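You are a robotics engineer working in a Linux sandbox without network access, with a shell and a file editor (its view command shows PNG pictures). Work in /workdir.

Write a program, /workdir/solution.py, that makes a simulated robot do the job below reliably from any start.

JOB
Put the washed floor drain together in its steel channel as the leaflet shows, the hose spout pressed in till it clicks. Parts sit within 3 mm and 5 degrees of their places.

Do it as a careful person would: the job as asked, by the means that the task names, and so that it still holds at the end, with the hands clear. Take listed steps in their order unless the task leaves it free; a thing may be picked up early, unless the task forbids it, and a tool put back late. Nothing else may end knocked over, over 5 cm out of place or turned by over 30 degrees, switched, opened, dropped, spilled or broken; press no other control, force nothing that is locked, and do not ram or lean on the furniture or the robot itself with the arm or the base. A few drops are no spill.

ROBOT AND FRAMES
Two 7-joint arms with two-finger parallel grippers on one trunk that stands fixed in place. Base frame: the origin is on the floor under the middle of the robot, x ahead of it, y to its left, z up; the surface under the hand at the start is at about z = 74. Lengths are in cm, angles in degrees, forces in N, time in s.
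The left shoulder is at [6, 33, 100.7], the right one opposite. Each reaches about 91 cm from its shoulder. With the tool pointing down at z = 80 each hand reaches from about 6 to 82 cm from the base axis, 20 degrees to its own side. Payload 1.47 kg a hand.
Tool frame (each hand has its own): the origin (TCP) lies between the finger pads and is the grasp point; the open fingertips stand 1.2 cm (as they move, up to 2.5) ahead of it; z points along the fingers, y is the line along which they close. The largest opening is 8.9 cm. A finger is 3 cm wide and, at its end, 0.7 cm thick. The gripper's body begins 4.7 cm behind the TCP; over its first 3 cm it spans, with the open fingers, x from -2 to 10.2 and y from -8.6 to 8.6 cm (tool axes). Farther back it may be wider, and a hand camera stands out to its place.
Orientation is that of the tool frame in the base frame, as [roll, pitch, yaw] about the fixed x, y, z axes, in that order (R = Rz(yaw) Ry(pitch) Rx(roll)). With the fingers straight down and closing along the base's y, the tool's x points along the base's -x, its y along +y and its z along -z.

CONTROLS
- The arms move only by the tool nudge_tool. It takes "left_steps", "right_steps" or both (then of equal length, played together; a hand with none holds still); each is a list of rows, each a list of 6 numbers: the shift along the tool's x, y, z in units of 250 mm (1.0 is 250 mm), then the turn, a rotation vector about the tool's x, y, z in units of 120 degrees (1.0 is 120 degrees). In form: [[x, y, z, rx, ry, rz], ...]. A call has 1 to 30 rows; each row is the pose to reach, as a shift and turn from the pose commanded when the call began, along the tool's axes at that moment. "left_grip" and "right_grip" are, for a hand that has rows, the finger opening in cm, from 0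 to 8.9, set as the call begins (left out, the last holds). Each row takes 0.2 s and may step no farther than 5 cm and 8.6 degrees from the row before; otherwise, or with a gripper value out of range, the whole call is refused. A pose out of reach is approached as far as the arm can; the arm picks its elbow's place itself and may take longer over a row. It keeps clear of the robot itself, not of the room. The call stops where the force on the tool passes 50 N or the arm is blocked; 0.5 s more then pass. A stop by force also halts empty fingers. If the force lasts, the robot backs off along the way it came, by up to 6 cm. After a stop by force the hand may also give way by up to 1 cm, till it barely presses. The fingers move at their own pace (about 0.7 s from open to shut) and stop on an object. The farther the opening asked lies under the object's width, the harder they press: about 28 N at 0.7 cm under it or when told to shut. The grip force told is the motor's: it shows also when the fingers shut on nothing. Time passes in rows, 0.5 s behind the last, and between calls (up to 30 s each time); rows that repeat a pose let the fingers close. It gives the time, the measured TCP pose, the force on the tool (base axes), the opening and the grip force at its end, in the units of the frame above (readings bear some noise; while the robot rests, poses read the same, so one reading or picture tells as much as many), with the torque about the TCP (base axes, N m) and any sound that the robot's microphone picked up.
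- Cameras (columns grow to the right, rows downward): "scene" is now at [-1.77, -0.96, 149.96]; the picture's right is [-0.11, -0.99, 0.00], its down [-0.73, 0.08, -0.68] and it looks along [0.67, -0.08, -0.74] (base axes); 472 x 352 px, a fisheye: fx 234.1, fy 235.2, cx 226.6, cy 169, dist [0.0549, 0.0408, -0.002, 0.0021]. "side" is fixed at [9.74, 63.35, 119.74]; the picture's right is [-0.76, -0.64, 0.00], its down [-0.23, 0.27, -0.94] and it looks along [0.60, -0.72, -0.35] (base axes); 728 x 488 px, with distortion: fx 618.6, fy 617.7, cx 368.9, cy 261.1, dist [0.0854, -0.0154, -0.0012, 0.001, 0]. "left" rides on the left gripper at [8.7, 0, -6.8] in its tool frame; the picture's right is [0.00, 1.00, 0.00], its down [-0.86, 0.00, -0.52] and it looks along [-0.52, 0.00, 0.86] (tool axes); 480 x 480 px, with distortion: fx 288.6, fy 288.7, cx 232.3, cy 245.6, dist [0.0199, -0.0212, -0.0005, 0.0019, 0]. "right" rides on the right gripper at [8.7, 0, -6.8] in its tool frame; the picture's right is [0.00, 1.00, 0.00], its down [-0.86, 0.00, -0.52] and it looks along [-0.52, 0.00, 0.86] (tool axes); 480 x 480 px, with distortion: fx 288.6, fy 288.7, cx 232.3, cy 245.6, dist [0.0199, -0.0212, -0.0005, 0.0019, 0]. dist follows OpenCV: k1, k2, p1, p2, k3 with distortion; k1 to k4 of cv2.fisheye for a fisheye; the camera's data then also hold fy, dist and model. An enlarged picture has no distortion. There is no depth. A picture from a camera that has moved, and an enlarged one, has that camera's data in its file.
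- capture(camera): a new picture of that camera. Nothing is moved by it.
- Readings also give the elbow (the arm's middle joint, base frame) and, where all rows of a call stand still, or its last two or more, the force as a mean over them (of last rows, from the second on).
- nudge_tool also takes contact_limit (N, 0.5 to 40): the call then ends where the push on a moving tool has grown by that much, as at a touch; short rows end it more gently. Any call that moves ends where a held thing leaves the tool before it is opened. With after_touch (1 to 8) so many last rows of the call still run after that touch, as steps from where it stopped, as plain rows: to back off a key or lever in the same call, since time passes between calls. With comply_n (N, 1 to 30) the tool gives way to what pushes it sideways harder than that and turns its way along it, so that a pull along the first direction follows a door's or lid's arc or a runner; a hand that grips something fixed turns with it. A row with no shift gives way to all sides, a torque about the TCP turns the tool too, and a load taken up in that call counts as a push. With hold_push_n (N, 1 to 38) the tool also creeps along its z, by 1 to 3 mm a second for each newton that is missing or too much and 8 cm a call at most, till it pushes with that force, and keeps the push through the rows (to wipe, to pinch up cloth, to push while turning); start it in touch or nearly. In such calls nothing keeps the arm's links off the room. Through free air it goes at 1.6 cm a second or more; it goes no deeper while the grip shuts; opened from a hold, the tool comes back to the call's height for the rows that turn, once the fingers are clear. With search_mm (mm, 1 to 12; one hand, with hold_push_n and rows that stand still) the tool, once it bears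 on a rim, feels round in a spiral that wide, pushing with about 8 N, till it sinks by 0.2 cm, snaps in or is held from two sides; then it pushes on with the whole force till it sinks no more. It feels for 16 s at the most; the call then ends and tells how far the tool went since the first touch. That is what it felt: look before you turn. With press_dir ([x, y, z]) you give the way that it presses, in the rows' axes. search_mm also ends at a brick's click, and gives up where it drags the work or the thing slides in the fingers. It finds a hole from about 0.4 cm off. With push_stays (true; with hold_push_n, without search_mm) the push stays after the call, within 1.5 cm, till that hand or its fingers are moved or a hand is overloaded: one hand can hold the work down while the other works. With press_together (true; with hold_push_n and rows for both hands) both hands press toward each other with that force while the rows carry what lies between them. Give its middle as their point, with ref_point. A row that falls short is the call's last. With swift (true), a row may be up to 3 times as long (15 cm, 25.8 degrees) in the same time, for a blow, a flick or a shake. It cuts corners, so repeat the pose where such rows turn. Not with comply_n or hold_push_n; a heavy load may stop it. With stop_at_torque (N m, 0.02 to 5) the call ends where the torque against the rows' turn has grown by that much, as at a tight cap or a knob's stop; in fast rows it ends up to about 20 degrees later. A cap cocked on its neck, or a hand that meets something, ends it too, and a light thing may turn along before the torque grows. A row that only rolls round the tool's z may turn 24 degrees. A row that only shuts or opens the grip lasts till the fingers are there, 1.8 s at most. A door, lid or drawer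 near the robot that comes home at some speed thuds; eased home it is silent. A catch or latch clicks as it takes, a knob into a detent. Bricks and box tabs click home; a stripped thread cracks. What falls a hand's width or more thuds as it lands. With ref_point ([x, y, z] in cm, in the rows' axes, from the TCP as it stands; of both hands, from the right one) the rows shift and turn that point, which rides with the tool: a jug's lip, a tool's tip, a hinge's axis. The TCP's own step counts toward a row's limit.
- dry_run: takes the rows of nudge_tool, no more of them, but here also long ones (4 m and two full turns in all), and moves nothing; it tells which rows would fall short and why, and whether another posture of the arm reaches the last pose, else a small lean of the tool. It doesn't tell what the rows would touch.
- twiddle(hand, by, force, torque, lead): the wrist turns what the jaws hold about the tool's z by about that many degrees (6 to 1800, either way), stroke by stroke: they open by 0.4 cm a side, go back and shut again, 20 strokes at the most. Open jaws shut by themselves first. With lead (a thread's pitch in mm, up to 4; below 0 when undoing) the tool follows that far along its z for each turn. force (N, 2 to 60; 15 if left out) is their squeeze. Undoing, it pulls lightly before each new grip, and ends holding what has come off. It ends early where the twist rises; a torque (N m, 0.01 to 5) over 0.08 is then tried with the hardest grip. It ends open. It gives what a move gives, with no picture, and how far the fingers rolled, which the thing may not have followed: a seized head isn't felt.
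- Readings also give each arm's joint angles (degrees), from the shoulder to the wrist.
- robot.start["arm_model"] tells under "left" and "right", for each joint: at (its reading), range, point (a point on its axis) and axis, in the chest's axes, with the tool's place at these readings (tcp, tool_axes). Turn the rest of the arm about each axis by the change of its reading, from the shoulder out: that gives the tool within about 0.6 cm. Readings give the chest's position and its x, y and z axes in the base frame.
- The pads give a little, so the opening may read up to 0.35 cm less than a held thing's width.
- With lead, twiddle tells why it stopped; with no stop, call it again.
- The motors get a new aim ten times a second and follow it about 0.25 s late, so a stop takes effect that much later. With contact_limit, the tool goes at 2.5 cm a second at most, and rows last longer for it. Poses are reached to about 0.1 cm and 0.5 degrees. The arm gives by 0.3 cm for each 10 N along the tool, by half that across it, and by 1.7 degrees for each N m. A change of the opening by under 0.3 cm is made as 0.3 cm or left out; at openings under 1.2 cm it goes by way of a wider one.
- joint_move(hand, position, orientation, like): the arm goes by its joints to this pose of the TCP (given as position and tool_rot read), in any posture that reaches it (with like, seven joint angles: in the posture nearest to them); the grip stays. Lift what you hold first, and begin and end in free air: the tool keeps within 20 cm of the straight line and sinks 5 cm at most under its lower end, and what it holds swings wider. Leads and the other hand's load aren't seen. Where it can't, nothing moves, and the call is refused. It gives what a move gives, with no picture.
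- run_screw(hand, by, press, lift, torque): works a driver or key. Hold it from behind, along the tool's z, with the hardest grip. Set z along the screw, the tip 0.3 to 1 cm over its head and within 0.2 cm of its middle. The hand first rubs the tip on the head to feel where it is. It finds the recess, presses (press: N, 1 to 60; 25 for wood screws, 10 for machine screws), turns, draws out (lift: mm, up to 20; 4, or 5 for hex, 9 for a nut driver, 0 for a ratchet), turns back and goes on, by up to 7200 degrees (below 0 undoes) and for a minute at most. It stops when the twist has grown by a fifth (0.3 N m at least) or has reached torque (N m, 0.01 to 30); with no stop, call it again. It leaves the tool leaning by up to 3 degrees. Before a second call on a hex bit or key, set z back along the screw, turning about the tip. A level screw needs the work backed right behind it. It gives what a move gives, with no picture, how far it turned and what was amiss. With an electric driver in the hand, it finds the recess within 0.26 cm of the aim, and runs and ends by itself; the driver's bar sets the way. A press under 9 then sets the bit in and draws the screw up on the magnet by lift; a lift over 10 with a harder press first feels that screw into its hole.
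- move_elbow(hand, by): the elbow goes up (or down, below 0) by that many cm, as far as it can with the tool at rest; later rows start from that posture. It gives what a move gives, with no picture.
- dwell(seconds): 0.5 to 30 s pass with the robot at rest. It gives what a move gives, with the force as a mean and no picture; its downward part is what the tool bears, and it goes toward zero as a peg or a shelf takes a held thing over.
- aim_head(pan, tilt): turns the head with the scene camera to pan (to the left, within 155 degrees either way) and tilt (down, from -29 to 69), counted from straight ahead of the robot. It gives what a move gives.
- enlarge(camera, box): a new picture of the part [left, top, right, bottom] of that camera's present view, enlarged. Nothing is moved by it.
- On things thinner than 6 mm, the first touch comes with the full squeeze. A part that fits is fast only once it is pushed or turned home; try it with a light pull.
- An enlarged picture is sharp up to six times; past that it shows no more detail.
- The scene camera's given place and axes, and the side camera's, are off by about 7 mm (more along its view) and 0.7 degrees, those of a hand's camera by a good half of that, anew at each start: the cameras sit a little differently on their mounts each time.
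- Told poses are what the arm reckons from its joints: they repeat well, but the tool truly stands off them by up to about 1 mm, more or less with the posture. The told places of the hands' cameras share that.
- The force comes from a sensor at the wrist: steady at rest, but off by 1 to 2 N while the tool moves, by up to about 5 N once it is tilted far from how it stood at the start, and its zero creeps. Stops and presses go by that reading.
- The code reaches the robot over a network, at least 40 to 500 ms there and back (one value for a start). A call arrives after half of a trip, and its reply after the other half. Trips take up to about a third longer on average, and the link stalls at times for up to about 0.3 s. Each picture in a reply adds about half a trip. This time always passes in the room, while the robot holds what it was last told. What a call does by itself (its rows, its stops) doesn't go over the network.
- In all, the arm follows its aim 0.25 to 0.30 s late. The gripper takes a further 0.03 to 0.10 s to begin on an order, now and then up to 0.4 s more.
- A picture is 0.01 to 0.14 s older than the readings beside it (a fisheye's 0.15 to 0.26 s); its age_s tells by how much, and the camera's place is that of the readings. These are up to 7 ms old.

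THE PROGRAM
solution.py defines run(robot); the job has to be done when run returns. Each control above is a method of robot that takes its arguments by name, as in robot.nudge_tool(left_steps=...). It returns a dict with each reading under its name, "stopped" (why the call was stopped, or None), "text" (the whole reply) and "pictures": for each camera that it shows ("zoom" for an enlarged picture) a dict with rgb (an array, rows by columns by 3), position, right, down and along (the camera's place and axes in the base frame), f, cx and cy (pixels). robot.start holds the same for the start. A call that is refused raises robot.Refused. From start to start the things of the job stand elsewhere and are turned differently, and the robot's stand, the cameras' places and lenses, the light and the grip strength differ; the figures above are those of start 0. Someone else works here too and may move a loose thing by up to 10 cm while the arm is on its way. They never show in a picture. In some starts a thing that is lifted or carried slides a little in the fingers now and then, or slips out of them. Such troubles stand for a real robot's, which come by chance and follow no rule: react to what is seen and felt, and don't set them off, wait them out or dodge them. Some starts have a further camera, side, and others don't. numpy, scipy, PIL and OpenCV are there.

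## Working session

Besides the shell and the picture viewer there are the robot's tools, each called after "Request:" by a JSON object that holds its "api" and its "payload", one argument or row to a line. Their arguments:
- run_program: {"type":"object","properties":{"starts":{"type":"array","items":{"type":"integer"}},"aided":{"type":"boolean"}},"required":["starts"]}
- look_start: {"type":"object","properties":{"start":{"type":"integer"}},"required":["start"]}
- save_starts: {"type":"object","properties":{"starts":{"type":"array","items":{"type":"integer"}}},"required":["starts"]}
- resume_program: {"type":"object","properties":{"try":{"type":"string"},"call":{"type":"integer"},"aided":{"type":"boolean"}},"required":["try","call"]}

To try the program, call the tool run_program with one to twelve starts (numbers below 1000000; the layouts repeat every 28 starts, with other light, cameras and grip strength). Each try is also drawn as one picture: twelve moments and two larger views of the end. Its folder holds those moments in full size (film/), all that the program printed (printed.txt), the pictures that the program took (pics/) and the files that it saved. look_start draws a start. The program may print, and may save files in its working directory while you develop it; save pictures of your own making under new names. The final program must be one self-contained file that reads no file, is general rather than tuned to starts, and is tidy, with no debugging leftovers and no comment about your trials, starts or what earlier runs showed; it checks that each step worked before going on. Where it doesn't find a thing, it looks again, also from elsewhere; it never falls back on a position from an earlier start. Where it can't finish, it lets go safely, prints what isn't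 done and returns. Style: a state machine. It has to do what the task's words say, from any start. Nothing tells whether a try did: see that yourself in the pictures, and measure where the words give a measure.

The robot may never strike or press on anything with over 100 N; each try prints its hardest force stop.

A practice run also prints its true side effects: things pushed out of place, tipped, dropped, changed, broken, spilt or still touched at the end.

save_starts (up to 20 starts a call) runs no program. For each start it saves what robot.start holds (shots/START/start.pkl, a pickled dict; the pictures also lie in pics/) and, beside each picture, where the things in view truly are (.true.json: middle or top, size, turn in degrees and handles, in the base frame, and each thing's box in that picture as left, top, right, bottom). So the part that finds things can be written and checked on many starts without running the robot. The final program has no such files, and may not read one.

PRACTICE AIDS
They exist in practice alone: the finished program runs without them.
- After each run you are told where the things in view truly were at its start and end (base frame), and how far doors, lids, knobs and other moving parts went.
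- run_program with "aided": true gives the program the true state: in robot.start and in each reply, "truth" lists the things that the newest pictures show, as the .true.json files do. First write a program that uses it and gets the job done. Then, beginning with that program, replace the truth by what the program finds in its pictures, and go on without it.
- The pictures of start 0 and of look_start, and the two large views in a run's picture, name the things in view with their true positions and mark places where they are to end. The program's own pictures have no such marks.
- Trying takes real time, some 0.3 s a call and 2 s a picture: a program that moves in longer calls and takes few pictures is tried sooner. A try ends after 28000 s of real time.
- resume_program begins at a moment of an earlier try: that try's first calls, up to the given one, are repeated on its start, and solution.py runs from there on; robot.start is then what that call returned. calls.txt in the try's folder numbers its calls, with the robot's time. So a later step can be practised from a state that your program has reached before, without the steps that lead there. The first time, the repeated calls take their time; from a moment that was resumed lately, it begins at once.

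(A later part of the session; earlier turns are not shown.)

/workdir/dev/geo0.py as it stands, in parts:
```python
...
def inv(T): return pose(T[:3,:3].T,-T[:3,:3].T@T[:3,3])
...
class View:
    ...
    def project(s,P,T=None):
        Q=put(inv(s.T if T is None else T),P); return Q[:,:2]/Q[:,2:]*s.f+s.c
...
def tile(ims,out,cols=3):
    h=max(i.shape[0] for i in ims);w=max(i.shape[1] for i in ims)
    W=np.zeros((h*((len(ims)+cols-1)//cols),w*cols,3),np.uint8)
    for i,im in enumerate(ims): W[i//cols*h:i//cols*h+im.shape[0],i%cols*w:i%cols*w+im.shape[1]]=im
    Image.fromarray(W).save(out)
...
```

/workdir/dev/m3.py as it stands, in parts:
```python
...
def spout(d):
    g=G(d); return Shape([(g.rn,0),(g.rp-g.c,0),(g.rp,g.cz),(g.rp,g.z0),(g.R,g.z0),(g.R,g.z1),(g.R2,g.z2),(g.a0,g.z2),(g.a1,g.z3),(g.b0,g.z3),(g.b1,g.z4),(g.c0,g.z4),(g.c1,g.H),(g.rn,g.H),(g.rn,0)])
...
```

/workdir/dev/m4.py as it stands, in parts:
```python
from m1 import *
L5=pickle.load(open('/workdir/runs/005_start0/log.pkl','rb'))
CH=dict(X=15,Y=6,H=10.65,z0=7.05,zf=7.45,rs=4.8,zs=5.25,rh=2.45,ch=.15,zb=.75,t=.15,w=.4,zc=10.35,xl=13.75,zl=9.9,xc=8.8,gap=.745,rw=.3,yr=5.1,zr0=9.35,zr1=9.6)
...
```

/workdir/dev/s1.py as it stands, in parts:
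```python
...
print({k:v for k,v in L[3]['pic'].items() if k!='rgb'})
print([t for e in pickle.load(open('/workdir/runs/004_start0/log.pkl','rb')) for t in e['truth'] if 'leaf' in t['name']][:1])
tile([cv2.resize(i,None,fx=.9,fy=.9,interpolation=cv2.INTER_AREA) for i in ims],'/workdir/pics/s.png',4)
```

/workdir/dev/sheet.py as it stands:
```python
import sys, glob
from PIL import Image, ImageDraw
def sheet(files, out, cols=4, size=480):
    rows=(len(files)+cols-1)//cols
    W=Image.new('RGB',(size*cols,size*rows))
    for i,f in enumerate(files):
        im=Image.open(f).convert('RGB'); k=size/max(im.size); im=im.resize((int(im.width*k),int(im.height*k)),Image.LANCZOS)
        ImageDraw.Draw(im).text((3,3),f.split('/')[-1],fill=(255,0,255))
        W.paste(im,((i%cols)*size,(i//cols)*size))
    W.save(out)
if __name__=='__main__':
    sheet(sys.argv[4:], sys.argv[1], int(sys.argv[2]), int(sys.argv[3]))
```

View /workdir/pics/s.png

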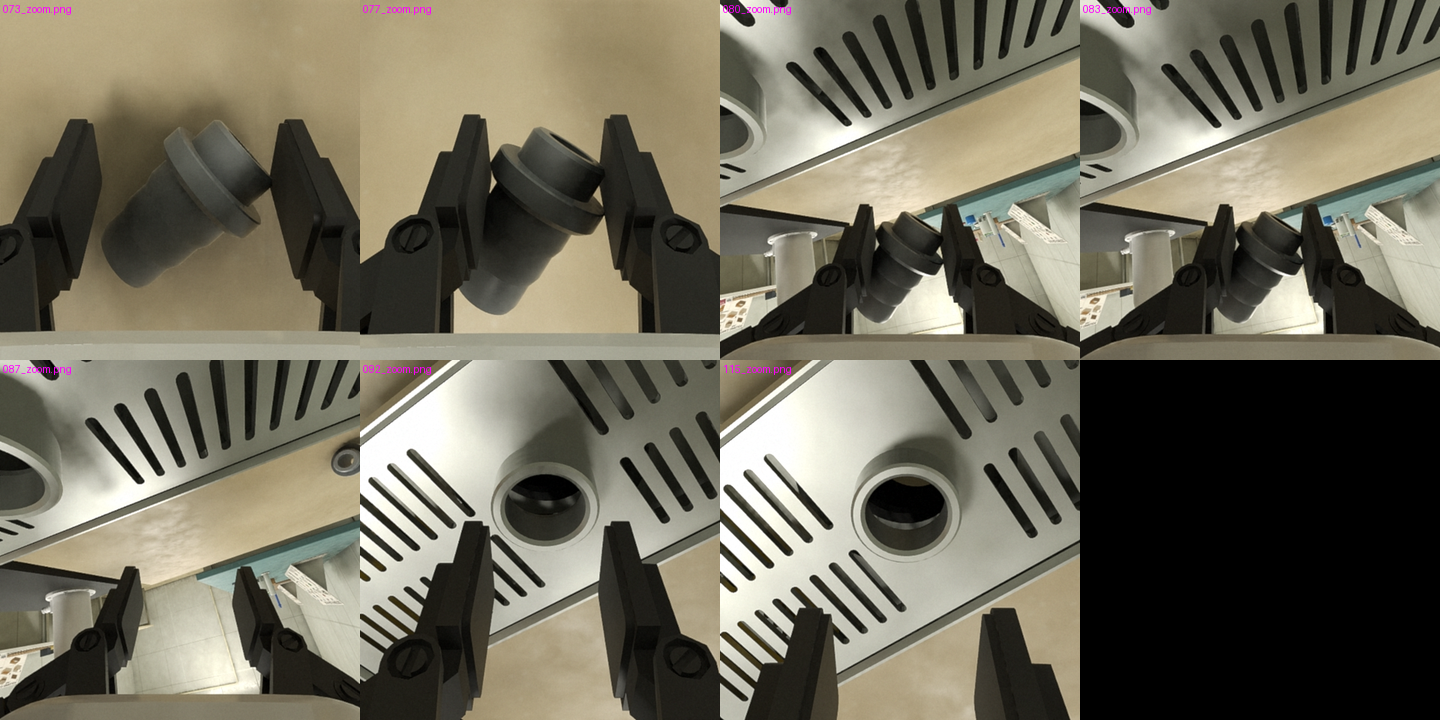

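```bash
cd /workdir
sed -i 's/ax = rz(172)/ax = rz(122)/; s/R = aim(-8, 48); off = np.array(\[-.4, 0, tip(4.2) - .7\])/R = aim(122, -30); off = np.array([-.5, 0, tip(4.2) - 1.0])/; s/R2 = aim(85, -56)/R2 = aim(85, 74)/' dev/e9.py
cat dev/lib0.py dev/lib1.py dev/lib2.py dev/e9.py > solution.py
```

```text
(no output)
```

Request:
{"api": "resume_program", "payload": {
  "try": "009_start6",
  "call": 55,
  "aided": true
}}

```text
start 6: the program ran to its end; ended at 117 s after 36 calls; force stops 0; side effects: none; picture: runs/012_start6/film.png
truly, at the start (base frame, cm): drain channel middle [49.1, 11.7, 79.3], turned -5.0 degrees; drain seal middle [46.7, 26.8, 75.2], turned -129.0 degrees; odour trap middle [74.8, 47.6, 76.7], turned 14.0 degrees; dip tube middle [47.7, 42.3, 76.4], turned 73.0 degrees; hair basket middle [74.9, 16.4, 75.4], turned 48.0 degrees; hair comb middle [45.3, -6.4, 75.1], turned 140.0 degrees; hair comb middle [72.8, 0.5, 75.1], turned -176.0 degrees; drain grate middle [77.5, -16.5, 75.0], turned 9.0 degrees; hose spout middle [63.3, -29.5, 75.8], turned 126.0 degrees
truly, at the end (base frame, cm): drain channel middle [49.1, 11.7, 79.3], turned -5.0 degrees; drain seal middle [49.0, 11.8, 79.8], turned -127.0 degrees; odour trap middle [74.8, 47.6, 76.7], turned 14.0 degrees; dip tube middle [47.7, 42.3, 76.4], turned 73.0 degrees; hair basket middle [74.9, 16.4, 75.4], turned 48.0 degrees; hair comb middle [40.3, 12.5, 82.6], turned 175.0 degrees; hair comb middle [72.8, 0.5, 75.1], turned -176.0 degrees; drain grate middle [49.0, 11.7, 85.0], turned -5.0 degrees; hose spout middle [49.0, 11.7, 87.7], turned -107.0 degrees
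jm 77.4 None [-0.02  0.04 -0.02] [ 19.  22.  -9. 113. -40.  40. -81.] [16.9, 22.2, -6.8, 113.1, -40.3, 40.8, -80.9]
down 78.8  [62.99, -29.98, 77.1] F [0.8, 0.0, 0.4] w 6.17 0.1 []
   truth [([62.9, -29.8, 75.8], 172.0, 103)]
shut 80.7  [62.99, -29.98, 77.07] F [0.7, 0.1, 0.6] w 4.03 16.6 []
lift 83.1  [62.91, -29.95, 95.03] F [0.9, 0.1, -0.2] w 4.03 16.7 []
   truth [([62.8, -29.7, 93.7], 171.0, 103)]
jm 86.7 None [-0.04 -0.03  0.06] [  23.   16.   10.  121.  106.   52. -138.] [22.6, 16.4, 9.6, 121.1, 105.5, 51.8, -138.3]
   truth [([49.1, 11.8, 90.1], -110.0, 1)]
touch 89.9 stopped in row 8 (right hand): the force on the tool changed [49.03, 10.59, 88.07] F [-0.4, -0.6, 0.3] w 4.03 16.4 []
   above seat [0.03 0.01 0.86]
   truth [([49.1, 11.8, 88.6], -110.0, 1)]
   truth [([49.1, 11.3, 88.1], -110.0, 11)]
jm 97.3 None [ 0.04 -0.03  0.04] [46. 31.  0. 74. -0. 75. -4.] [45.7, 30.6, 0.5, 74.2, -0.3, 75.2, -3.8]
   truth [([49.0, 11.4, 88.1], -110.0, 11)]
1.20 1.17 101.8  [49.11, 11.73, 90.51] F [0.6, 0.0, 0.8] w 3.37 0.3 []
1.05 1.05 102.6  [49.07, 11.74, 90.39] F [0.3, -0.1, 0.4] w 3.37 0.2 []
0.90 0.85 103.3  [49.09, 11.77, 90.19] F [0.4, -0.1, 0.4] w 3.37 0.1 []
0.75 0.75 104.2  [49.09, 11.75, 90.09] F [0.5, 0.0, 0.5] w 3.37 0.1 []
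0.60 0.59 105.0  [49.05, 11.77, 89.93] F [0.2, -0.1, 0.6] w 3.37 0.0 []
0.45 0.48 105.9  [49.06, 11.77, 89.82] F [-0.2, -0.1, 1.9] w 3.4 0.4 []
0.30 0.47 106.7  [49.06, 11.78, 89.81] F [-0.8, -0.4, 3.5] w 3.4 0.4 []
0.15 0.45 107.5  [49.07, 11.79, 89.79] F [-1.3, -1.3, 5.7] w 3.4 0.6 []
0.00 0.43 108.3  [49.08, 11.81, 89.77] F [-1.8, -2.1, 7.6] w 3.4 1.1 []
short 0.5840838846022002
-0.15 0.43 109.1  [49.09, 11.83, 89.77] F [-2.6, -1.8, 9.3] w 3.4 0.9 []
short 0.6975115859508496
-0.30 0.39 109.9  [49.08, 11.86, 89.73] F [-4.2, -2.9, 17.8] w 3.46 3.1 []
-0.45 0.06 110.9 stopped in row 1 (right hand): the held thing left the tool; [49.17, 11.78, 89.4] F [-0.1, 0.1, 1.5] w 3.04 0.0 ['heard: snap']
short 0.6125305694293035
-0.60 -0.00 111.7  [49.21, 11.82, 89.34] F [-2.3, -2.4, 10.1] w 3.43 1.1 []
short 0.8066727860183677
-0.75 0.04 113.3  [49.23, 11.86, 89.38] F [-1.9, -3.1, 19.8] w 3.14 2.6 []
short 0.9328071216600573
-0.90 0.02 114.1  [49.22, 11.86, 89.36] F [-5.1, -6.0, 31.6] w 3.2 4.8 []
short 0.7913161627751871
-1.05 -0.28 115.5  [49.26, 11.85, 89.06] F [-6.3, -9.2, 43.5] w 4.39 20.8 []
   truth [([49.0, 11.7, 87.7], -107.0, 0)]
```

```bash
cd /workdir; d=$(ls -d runs/*_start6 | tail -1); head -14 $d/printed.txt | cut -c1-190; python dev/sheet.py pics/s.png 4 360 $(ls $d/pics/*zoom.png | tail -7)
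```

```text
jm 77.4 None [-0.02  0.04 -0.02] [ 19.  22.  -9. 113. -40.  40. -81.] [16.9, 22.2, -6.8, 113.1, -40.3, 40.8, -80.9]
down 78.8  [62.99, -29.98, 77.1] F [0.8, 0.0, 0.4] w 6.17 0.1 []
   truth [([62.9, -29.8, 75.8], 172.0, 103)]
shut 80.7  [62.99, -29.98, 77.07] F [0.7, 0.1, 0.6] w 4.03 16.6 []
lift 83.1  [62.91, -29.95, 95.03] F [0.9, 0.1, -0.2] w 4.03 16.7 []
   truth [([62.8, -29.7, 93.7], 171.0, 103)]
jm 86.7 None [-0.04 -0.03  0.06] [  23.   16.   10.  121.  106.   52. -138.] [22.6, 16.4, 9.6, 121.1, 105.5, 51.8, -138.3]
   truth [([49.1, 11.8, 90.1], -110.0, 1)]
touch 89.9 stopped in row 8 (right hand): the force on the tool changed [49.03, 10.59, 88.07] F [-0.4, -0.6, 0.3] w 4.03 16.4 []
   above seat [0.03 0.01 0.86]
   truth [([49.1, 11.8, 88.6], -110.0, 1)]
   truth [([49.1, 11.3, 88.1], -110.0, 11)]
jm 97.3 None [ 0.04 -0.03  0.04] [46. 31.  0. 74. -0. 75. -4.] [45.7, 30.6, 0.5, 74.2, -0.3, 75.2, -3.8]
   truth [([49.0, 11.4, 88.1], -110.0, 11)]
```

View /workdir/pics/s.png

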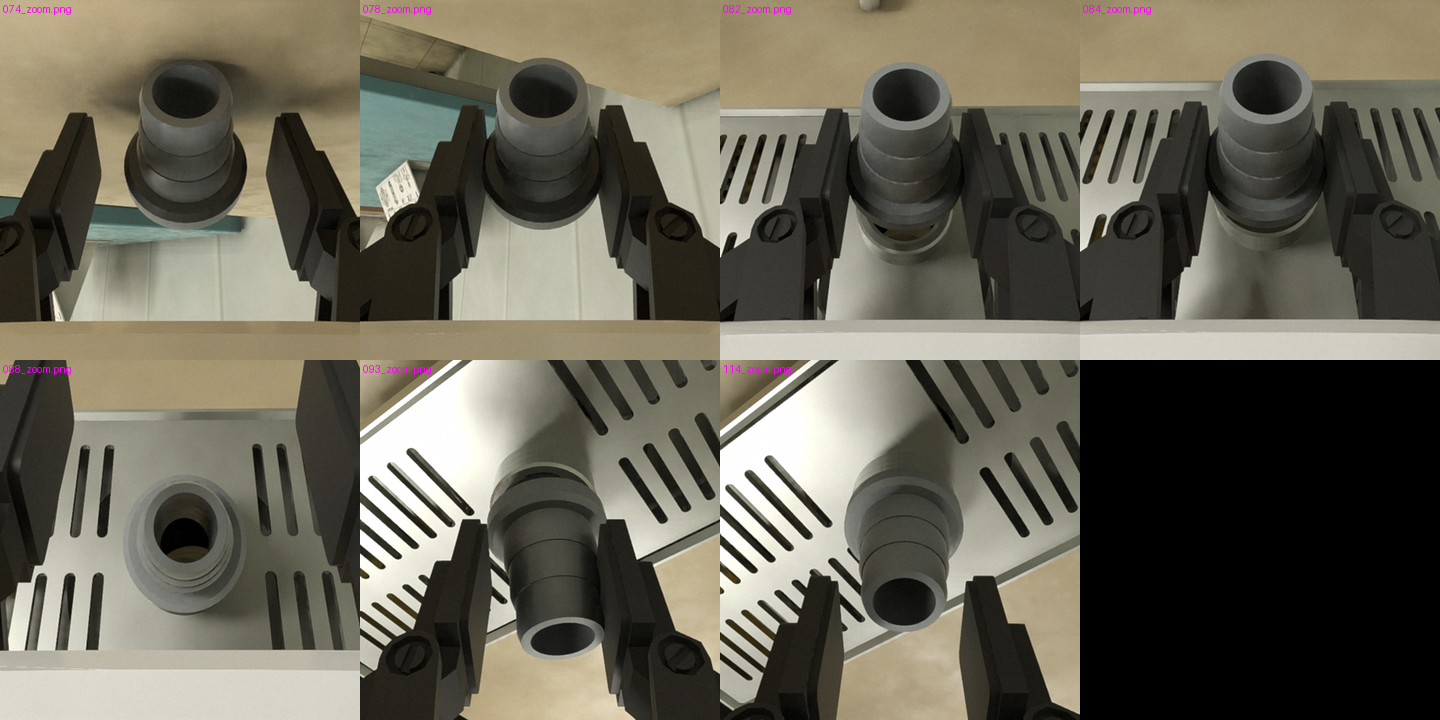

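```bash
cd /workdir
mkdir -p dev/src; cat > dev/src/10_geometry.py <<'EOF'
"""Puts the floor drain together: seal, odour trap, dip tube, hair basket, two combs, grate, spout.

Every thing is known by its shape. The hand cameras find it, a planner chooses hand and grip, and a
state machine takes each part through find, pick, (hand over,) seat, press and verify.
Lengths are in cm, angles in degrees, forces in N; a pose is a 4 x 4 matrix.
"""
from dataclasses import dataclass, field
from functools import lru_cache
from itertools import product

import cv2
import numpy as np
from numpy.linalg import inv, norm
from scipy.spatial import cKDTree
from scipy.spatial.distance import cdist
from scipy.spatial.transform import Rotation

# ---------------------------------------------------------------- geometry

UP = np.array([0.0, 0.0, 1.0])
SIDES = (-1, 1)


def pose(R=np.eye(3), p=(0, 0, 0)):
    T = np.eye(4)
    T[:3, :3], T[:3, 3] = R, p
    return T


def shift(*p):
    return pose(p=np.ravel(p))


def turn(axis, angle):
    return pose(Rotation.from_euler(axis, angle, degrees=True).as_matrix())


def twist(v):
    """The pose that shifts by v[:3] and turns by the rotation vector v[3:] (radians)."""
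    return pose(Rotation.from_rotvec(v[3:]).as_matrix(), v[:3])


def put(T, points):
    """Points in the frame that T is given in; T may be a stack of poses."""
    points = np.asarray(points, float)
    origin = T[..., :3, 3] if points.ndim == 1 else T[..., None, :3, 3]
    return points @ np.swapaxes(T[..., :3, :3], -1, -2) + origin


def unit(v):
    return v / np.maximum(norm(v, axis=-1, keepdims=True), 1e-9)


def angle_between(a, b):
    return np.degrees(np.arccos(np.clip((unit(a) * unit(b)).sum(-1), -1, 1)))


def rotation_vector(A, B):
    """The turn from pose A to pose B, in degrees about A's axes."""
    return Rotation.from_matrix(A[:3, :3].T @ B[:3, :3]).as_rotvec(degrees=True)


def aim(heading, lean=0):
    """A tool that points down with its camera toward heading, the fingers leaning that way too."""
    return turn('z', heading) @ turn('y', -lean) @ turn('x', 180)


def steps(a, b, spacing):
    return np.linspace(a, b, int(np.ceil(np.max(np.abs(np.subtract(b, a))) / spacing)) + 1)


# ---------------------------------------------------------------- shapes

def block(x, y, z0, z1, at=(0, 0), bore=0):
    return at[0] - x, at[1] - y, z0, at[0] + x, at[1] + y, z1, bore


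def rectangle(x, y, z, at=(0, 0)):
    corners = [(at[0] + a * x, at[1] + b * y, z) for a, b in ((-1, -1), (1, -1), (1, 1), (-1, 1))]
    return list(zip(corners, corners[1:] + corners[:1]))


def uprights(x, y, z0, z1, at=(0, 0)):
    return [(a, (*a[:2], z1)) for a, _ in rectangle(x, y, z0, at)]


class Shape:
    """A body made of a (radius, height) profile turned about z and of blocks; lines are its straight edges."""

    def __init__(self, profile=(), blocks=(), lines=(), spacing=0.25):
        profile = np.array(profile, float).reshape(-1, 2)
        self.segments = np.c_[profile[:-1], profile[1:]]
        self.blocks = np.array(blocks, float).reshape(-1, 7)
        self.cloud = np.vstack(list(self._surface(spacing)))
        self.middle = (self.cloud.min(0) + self.cloud.max(0)) / 2
        self.radius = norm(self.cloud - self.middle, axis=1).max()
        self.sparse = self.cloud[np.unique(np.round(self.cloud / 0.8), axis=0, return_index=True)[1]]
        a = np.radians(np.arange(0, 360, 7.5))
        edges = [(np.c_[r * np.cos(a), r * np.sin(a), z + 0 * a], np.c_[-np.sin(a), np.cos(a), 0 * a])
                 for r, z in np.unique(profile, axis=0) if r > 0]
        edges += [self._line(*line, 1.75 * spacing) for line in np.array(lines, float)]
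        self.edges = [np.vstack(column) for column in zip(*edges)]

    def _surface(self, spacing):
        for r0, z0, r1, z1 in self.segments:
            for r, z in steps((r0, z0), (r1, z1), spacing):
                a = np.linspace(0, 2 * np.pi, int(2 * np.pi * r / spacing) + 1, endpoint=False)
                yield np.c_[r * np.cos(a), r * np.sin(a), z + 0 * a]
        for b in self.blocks:
            grid = np.stack(np.meshgrid(*[steps(b[i], b[i + 3], spacing) for i in range(3)]), -1).reshape(-1, 3)
            yield grid[((grid == b[:3]) | (grid == b[3:6])).any(1) & (norm(grid[:, :2], axis=1) >= b[6])]

    @staticmethod
    def _line(a, b, spacing):
        n = max(2, int(norm(b - a) / spacing))
        return a + (np.arange(n)[:, None] + 0.5) / n * (b - a), np.tile(unit(b - a), (n, 1))

    def outline(self, eye):
        """The edge points that show from eye, with their tangents."""
        edges = [self.edges]
        for r0, z0, r1, z1 in self.segments:
            if z1 - z0 > 0.35:
                grazing = (r0 + (r1 - r0) / (z1 - z0) * (eye[2] - z0)) / max(norm(eye[:2]), 1e-6)
                for side in SIDES if abs(grazing) < 1 else ():
                    a = np.arctan2(eye[1], eye[0]) + side * np.arccos(grazing)
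                    ends = np.array([(r * np.cos(a), r * np.sin(a), z) for r, z in ((r0, z0), (r1, z1))])
                    edges.append(self._line(*ends, 0.25))
        points, tangents = (np.vstack(column) for column in zip(*edges))
        shown = self.cast(eye, unit(points - eye)) > norm(points - eye, axis=1) - 0.08
        return points[shown], tangents[shown]

    def cast(self, eye, rays):
        """How far each ray from eye goes till it meets the body."""
        (x, y, z), (u, v, w) = eye, rays.T[..., None]
        r0, z0, r1, z1 = self.segments.T
        flat = np.abs(z1 - z0) < 1e-3
        with np.errstate(all='ignore'):
            t = (z0[flat] - z) / w
            r = np.hypot(x + t * u, y + t * v)
            hits = [np.where((r - r0[flat]) * (r - r1[flat]) <= 0, t, -1)]
            slope = ((r1 - r0) / (z1 - z0))[~flat]
            r = r0[~flat] + slope * (z - z0[~flat])
            a, b, c = u * u + v * v - (slope * w) ** 2, x * u + y * v - r * slope * w, x * x + y * y - r * r
            for side in SIDES:
                t = (side * np.sqrt(b * b - a * c) - b) / a
                hits.append(np.where((z + t * w - z0[~flat]) * (z + t * w - z1[~flat]) <= 0, t, -1))
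            near, far = -np.inf, np.inf
            for i, d in enumerate((u, v, w)):
                t0, t1 = (self.blocks[:, i] - eye[i]) / d, (self.blocks[:, i + 3] - eye[i]) / d
                near, far = np.maximum(near, np.minimum(t0, t1)), np.minimum(far, np.maximum(t0, t1))
            hits.append(np.where((near < far) & (np.hypot(x + near * u, y + near * v) >= self.blocks[:, 6]), near, -1))
        hits = np.hstack(hits)
        return np.where(hits > 0, hits, np.inf).min(1)


def channel_shape():
    lines = (rectangle(15, 6, 10.65) + rectangle(15, 6, 7.05) + uprights(15, 6, 7.05, 10.65)
             + rectangle(14.85, 5.85, 10.65) + rectangle(14.6, 5.6, 10.35) + rectangle(13.75, 5.6, 7.45))
    blocks = [block(15, 6, 7.05, 7.45, bore=4.8)]
    for s in SIDES:
        blocks += [block(15, 0.075, 7.05, 10.65, (0, s * 5.925)), block(15, 0.2, 7.05, 10.35, (0, s * 5.8)),
                   block(0.075, 6, 7.05, 10.65, (s * 14.925, 0)), block(0.2, 6, 7.05, 10.35, (s * 14.8, 0)),
                   block(0.625, 6, 7.05, 9.95, (s * 14.375, 0))]
        lines += [((s * x, -5.6, 9.95), (s * x, 5.6, 9.95)) for x in (13.75, 14.6)]
    for s, t in product(SIDES, SIDES):
        blocks += [block(0.4, 0.4, 0, 7.05, (s * 13, t * 4)), block(1.1, 1.1, 0, 0.7, (s * 13, t * 4))]
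        for side in SIDES:
            inner, outer = s * 8.8 + side * 0.745, s * 8.8 + side * 1.03
            lines += [((inner, t * 5.1, 7.45), (inner, t * 5.1, 9.35)), ((outer, t * 5.1, 7.45), (outer, t * 5.1, 9.6))]
    sump = [(2.85, 4.85), (2.85, 0.75), (2.45, 0.75), (2.45, 5.1), (2.6, 5.25), (4.8, 5.25), (4.8, 7.45)]
    return Shape([(5.2, 7.05), (5.2, 4.85)] + sump, blocks, lines)


def comb_shape():
    blocks = [block(0.7, 5.55, 0, 0.28), block(0.7, 1, 0, 2.25)]
    lines = rectangle(0.7, 5.55, 0) + uprights(0.7, 5.55, 0, 2.05) + rectangle(0.7, 1, 2.25) + uprights(0.7, 1, 0.28, 2.25)
    for s in SIDES:
        blocks.append(block(0.7, 0.175, 0, 2.05, (0, s * 5.375)))
        lines += rectangle(0.7, 0.175, 2.05, (0, s * 5.375))
        for x in (-0.7, 0.7):
            lines += [((x, s, 0.28), (x, s * 5.2, 0.28)), ((x, s * 5.2, 0.28), (x, s * 5.2, 2.05))]
        blocks += [block(0.13, 0.13, 0, 1.95, (0, s * (1.5 + 0.64 * i))) for i in range(6)]
    return Shape((), blocks, lines)


def grate_shape():
    lines = rectangle(14.52, 5.52, 0.3) + rectangle(14.52, 5.52, 0)
    for s, t, i, edge in product(SIDES, SIDES, range(10), (-0.21, 0.21)):
        x = s * (3.2 + 1.05 * i) + edge
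        lines.append(((x, t * 1.7, 0.3), (x, t * 3.2, 0.3)))
    collar = [(2, 0.3), (2, 1.9), (1.9, 2), (1.65, 2), (1.5, 1.85), (1.5, 0)]
    return Shape(collar, [block(14.52, 5.52, 0, 0.3, bore=1.5)], lines)


CHANNEL, COMB, GRATE = channel_shape(), comb_shape(), grate_shape()
SEAL = Shape([(2.1, 0), (2.3, 0), (2.4, 0.1), (2.4, 1.6), (2.9, 1.6), (2.9, 2.3), (2.8, 2.4), (2.3, 2.4), (2.1, 2.2),
              (2.1, 0)])
TRAP = Shape([(0, 0), (1.9, 0), (2.05, 0.15), (2.05, 4.4), (2.7, 4.4), (2.7, 5.16), (2.6, 5.26), (1.96, 5.26),
              (1.76, 5.06), (1.76, 0.3), (0, 0.3)])
TUBE = Shape([(0.9, 0), (1.2, 0), (1.2, 2.3), (1.7, 3.2), (1.7, 4), (2.6, 4), (2.6, 4.7), (2.5, 4.8), (1.7, 4.8),
              (1.5, 4.6), (1.5, 3.2), (0.9, 2.3), (0.9, 0)])
BASKET = Shape([(0, 0), (1.45, 0), (1.45, 0.75), (2.7, 0.75), (2.7, 1.8), (2.46, 1.8), (2.46, 0.93), (1.2, 0.93),
                (1.2, 0.2), (0.38, 0.2), (0.38, 1.72), (0.7, 1.72), (0.7, 2.6), (0.6, 2.7), (0, 2.7)])
SPOUT = Shape([(0.9, 0), (1.3, 0), (1.45, 0.15), (1.45, 1.2), (2.1, 1.2), (2.1, 1.9), (1.9, 2.1), (1.55, 2.1),
               (1.45, 3.3), (1.3, 4.5), (1.15, 5.7), (0.9, 5.7), (0.9, 0)])
LEAFLET = Shape((), [block(21, 14.85, -0.3, 0, (0, 14.85))], rectangle(21, 14.85, 0, (0, 14.85)), spacing=0.6)
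EOF
cat > dev/t1.py <<'EOF'
exec(open('/workdir/dev/src/10_geometry.py').read())
import pickle, time, sys
sys.path.insert(0,'/workdir/dev')
from geo0 import View, tile
for s in (CHANNEL,COMB,GRATE,SEAL,TRAP,TUBE,BASKET,SPOUT,LEAFLET):
    t=time.time(); P,_=s.outline(np.array([10,12,30.])); print(len(s.cloud),len(s.sparse),len(s.edges[0]),len(P),round(time.time()-t,4))
L=pickle.load(open('/workdir/runs/005_start0/log.pkl','rb')); cams=pickle.load(open('/workdir/dev/cams0.pkl','rb'))
T=shift(54.95,-.28,74)@turn('z',140.8); ims=[]
L4=pickle.load(open('/workdir/runs/004_start0/log.pkl','rb'))
for e in [L[i] for i in (1,4,7)]+[L4[i] for i in (3,6,8)]:
    v=View(e['pic']); v.T=v.told@twist(cams[e['hand']]); im=cv2.resize(v.rgb,None,fx=1,fy=1).copy()
    P,_=CHANNEL.outline(put(inv(T),v.T[:3,3]))
    P=np.vstack([P]+[[(s*13+a,t*4+b,.7) for a,b in ((1.1,0),(-1.1,0),(0,1.1),(0,-1.1),(0,0))] for s in SIDES for t in SIDES])
    for x,y in v.project(put(T,P)): cv2.circle(im,(int(x*8),int(y*8)),7,(255,0,0),-1,cv2.LINE_AA,3)
    ims.append(im)
tile(ims,'/workdir/pics/s.png',3)
EOF
python dev/t1.py
```

```text
45716 2256 1550 1075 0.0023
2324 122 174 124 0.0003
11959 590 892 734 0.0005
2129 148 432 251 0.0005
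3443 201 432 262 0.0004
2506 140 576 281 0.0006
2328 108 624 356 0.0006
2229 180 576 293 0.0007
7242 2014 136 136 0.0001
```

View /workdir/pics/s.png

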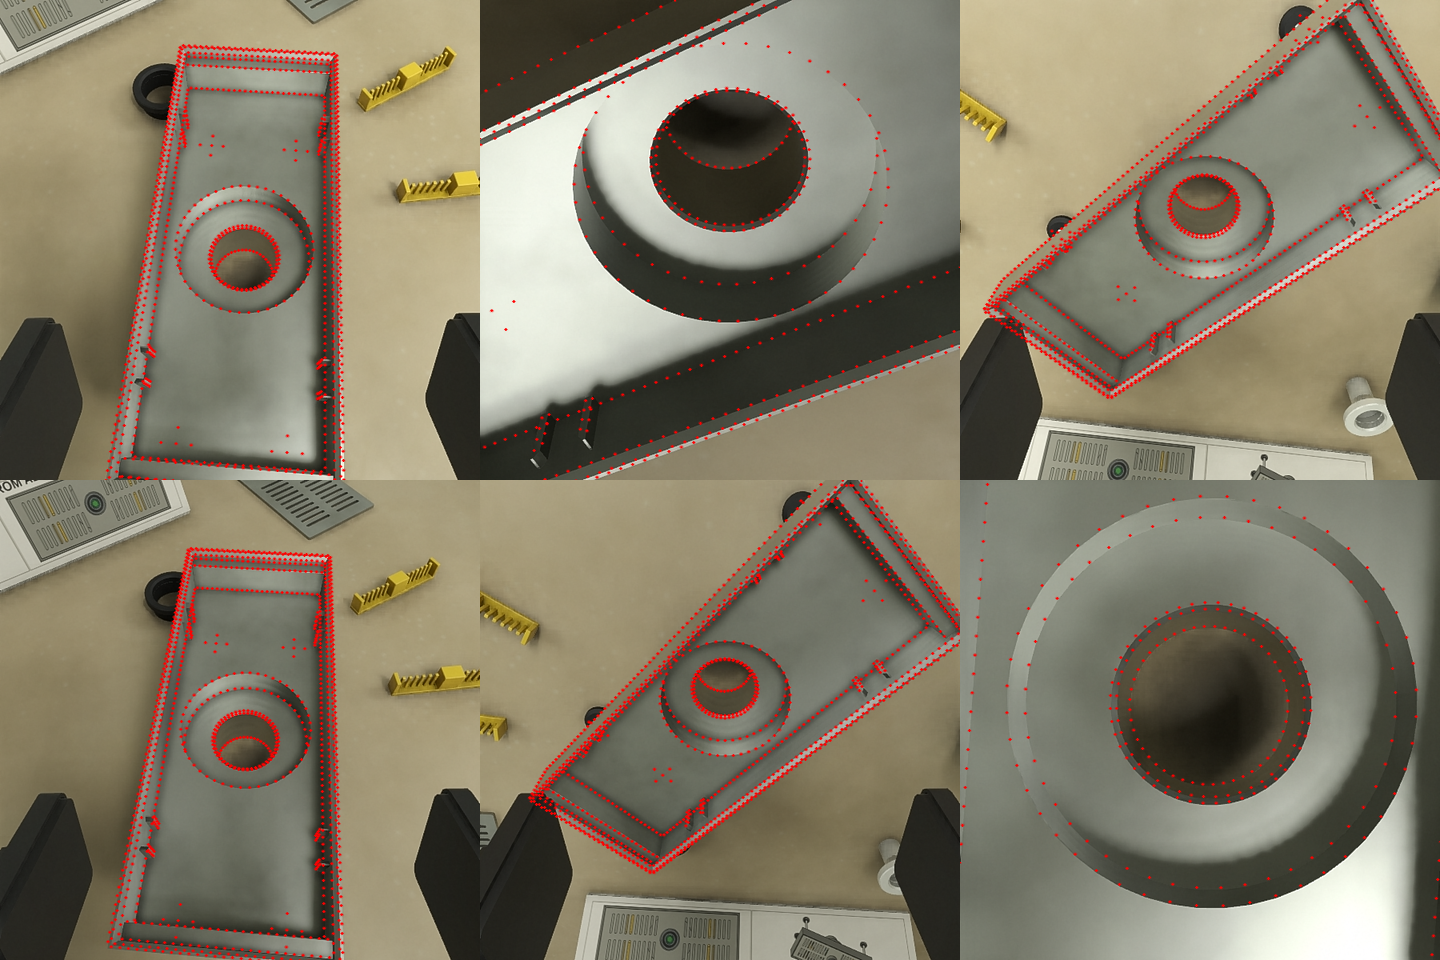

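```bash
cd /workdir; cat > dev/t2.py <<'EOF'
exec(open('/workdir/dev/src/10_geometry.py').read())
import pickle, time, sys, glob
sys.path.insert(0,'/workdir/dev')
from geo0 import View, tile
np.set_printoptions(precision=2,suppress=True,linewidth=170)
L=pickle.load(open('/workdir/runs/005_start0/log.pkl','rb')); cams=pickle.load(open('/workdir/dev/cams0.pkl','rb'))
T=shift(54.95,-.28,74)@turn('z',140.8)
v=View(L[7]['pic']); v.T=v.told@twist(cams['left'])
for px in ((337,23),(319,23),(337,6),(101,228)):
    d=v.T[:3,:3]@np.r_[(np.array(px)-v.c)/v.f,1]; o=v.T[:3,3]; print(put(inv(T),o+d*(74.5-o[2])/d[2]))
SH={'drain seal':SEAL,'odour trap':TRAP,'dip tube':TUBE,'hair basket':BASKET,'hair comb':COMB,'drain grate':GRATE,'hose spout':SPOUT,'drain channel':CHANNEL}
st={}
for f in sorted(glob.glob('/workdir/runs/006_*/log.pkl')):
    for e in pickle.load(open(f,'rb')):
        v=View(e['pic']); im=cv2.GaussianBlur(v.rgb.astype(np.float32),(0,0),1); l=np.log(im+8)
        F=np.dstack([l[...,0]-l[...,2],l[...,1]-(l[...,0]+l[...,2])/2,l.mean(2)])
        G=np.array([(x,y,74) for x in range(35,80,2) for y in range(-40,40,2)]); px=v.project(G).astype(int); ok=((px>=0)&(px<np.array(im.shape[1::-1]))).all(1)&(px[:,1]<300)
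        ref=np.median(F[px[ok,1],px[ok,0]],0); st.setdefault('table',[]).append(ref)
        for t in e['truth']:
            if t['name'] not in SH or e['hand']=='scene': continue
            s=SH[t['name']]; P=shift(t['centre'])@turn('z',t['yaw'])@turn('y',t['tilt'])@shift(-s.middle)
            px=v.project(put(P,s.cloud)); 
            if px.min()<0 or px[:,0].max()>479 or px[:,1].max()>300: continue
            m=np.zeros((480,480),np.uint8); m[px[:,1].astype(int),px[:,0].astype(int)]=1; m=cv2.morphologyEx(m,cv2.MORPH_CLOSE,np.ones((5,5)))
            f_=F[m>0]-ref; dist=norm(f_*[1,1,.3 if t['name']=='drain seal' else 0],axis=1); f_=f_[dist>np.median(dist)*.9]
            st.setdefault(t['name'],[]).append(np.median(f_,0))
for k,a in st.items(): print(k,len(a),*np.percentile(a,[0,10,50,90,100],axis=0).T)
print([t for t in e['truth'] if 'leaf' in t['name']])
EOF
python dev/t2.py; python - <<'EOF'
import pickle,sys
sys.path.insert(0,'/workdir/dev')
from geo0 import tile
tile([e['pic']['rgb'] for s in (2,8) for e in pickle.load(open(f'/workdir/runs/006_start{s}/log.pkl','rb'))],'/workdir/pics/s.png',4)
EOF
```

```text
[12.6   4.78  0.5 ]
[11.65  5.59  0.5 ]
[13.19  5.65  0.5 ]
[-12.3    4.68   0.5 ]
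table 48 [0.17 0.21 0.3  0.36 0.46] [0.06 0.06 0.08 0.1  0.11] [4.67 4.75 4.87 4.96 5.04]
drain seal 20 [-0.22 -0.21 -0.2  -0.18 -0.17] [-0.04 -0.03 -0.03 -0.02 -0.02] [-1.57 -1.38 -1.18 -1.01 -0.87]
odour trap 19 [-1.35 -1.33 -1.26 -1.22 -1.22] [0.06 0.07 0.08 0.09 0.09] [-0.71 -0.66 -0.49 -0.31 -0.26]
dip tube 13 [-0.24 -0.24 -0.23 -0.21 -0.2 ] [-0.04 -0.04 -0.04 -0.03 -0.02] [0.12 0.21 0.28 0.34 0.35]
hair basket 21 [-0.26 -0.26 -0.24 -0.19 -0.18] [0.55 0.56 0.58 0.59 0.6 ] [-0.95 -0.91 -0.66 -0.5  -0.5 ]
hair comb 34 [0.68 0.82 0.9  0.98 1.01] [0.25 0.32 0.36 0.4  0.41] [-0.56 -0.49 -0.38 -0.31 -0.28]
drain grate 13 [-0.22 -0.22 -0.21 -0.2  -0.2 ] [-0.01 -0.01 -0.01 -0.01 -0.01] [-0.22 -0.19 -0.14 -0.09 -0.07]
hose spout 19 [-0.31 -0.31 -0.29 -0.26 -0.25] [-0.05 -0.05 -0.04 -0.04 -0.04] [-0.3  -0.26 -0.07  0.02  0.1 ]
drain channel 1 [-0.22 -0.22 -0.22 -0.22 -0.22] [-0.02 -0.02 -0.02 -0.02 -0.02] [-0.01 -0.01 -0.01 -0.01 -0.01]
[]
```

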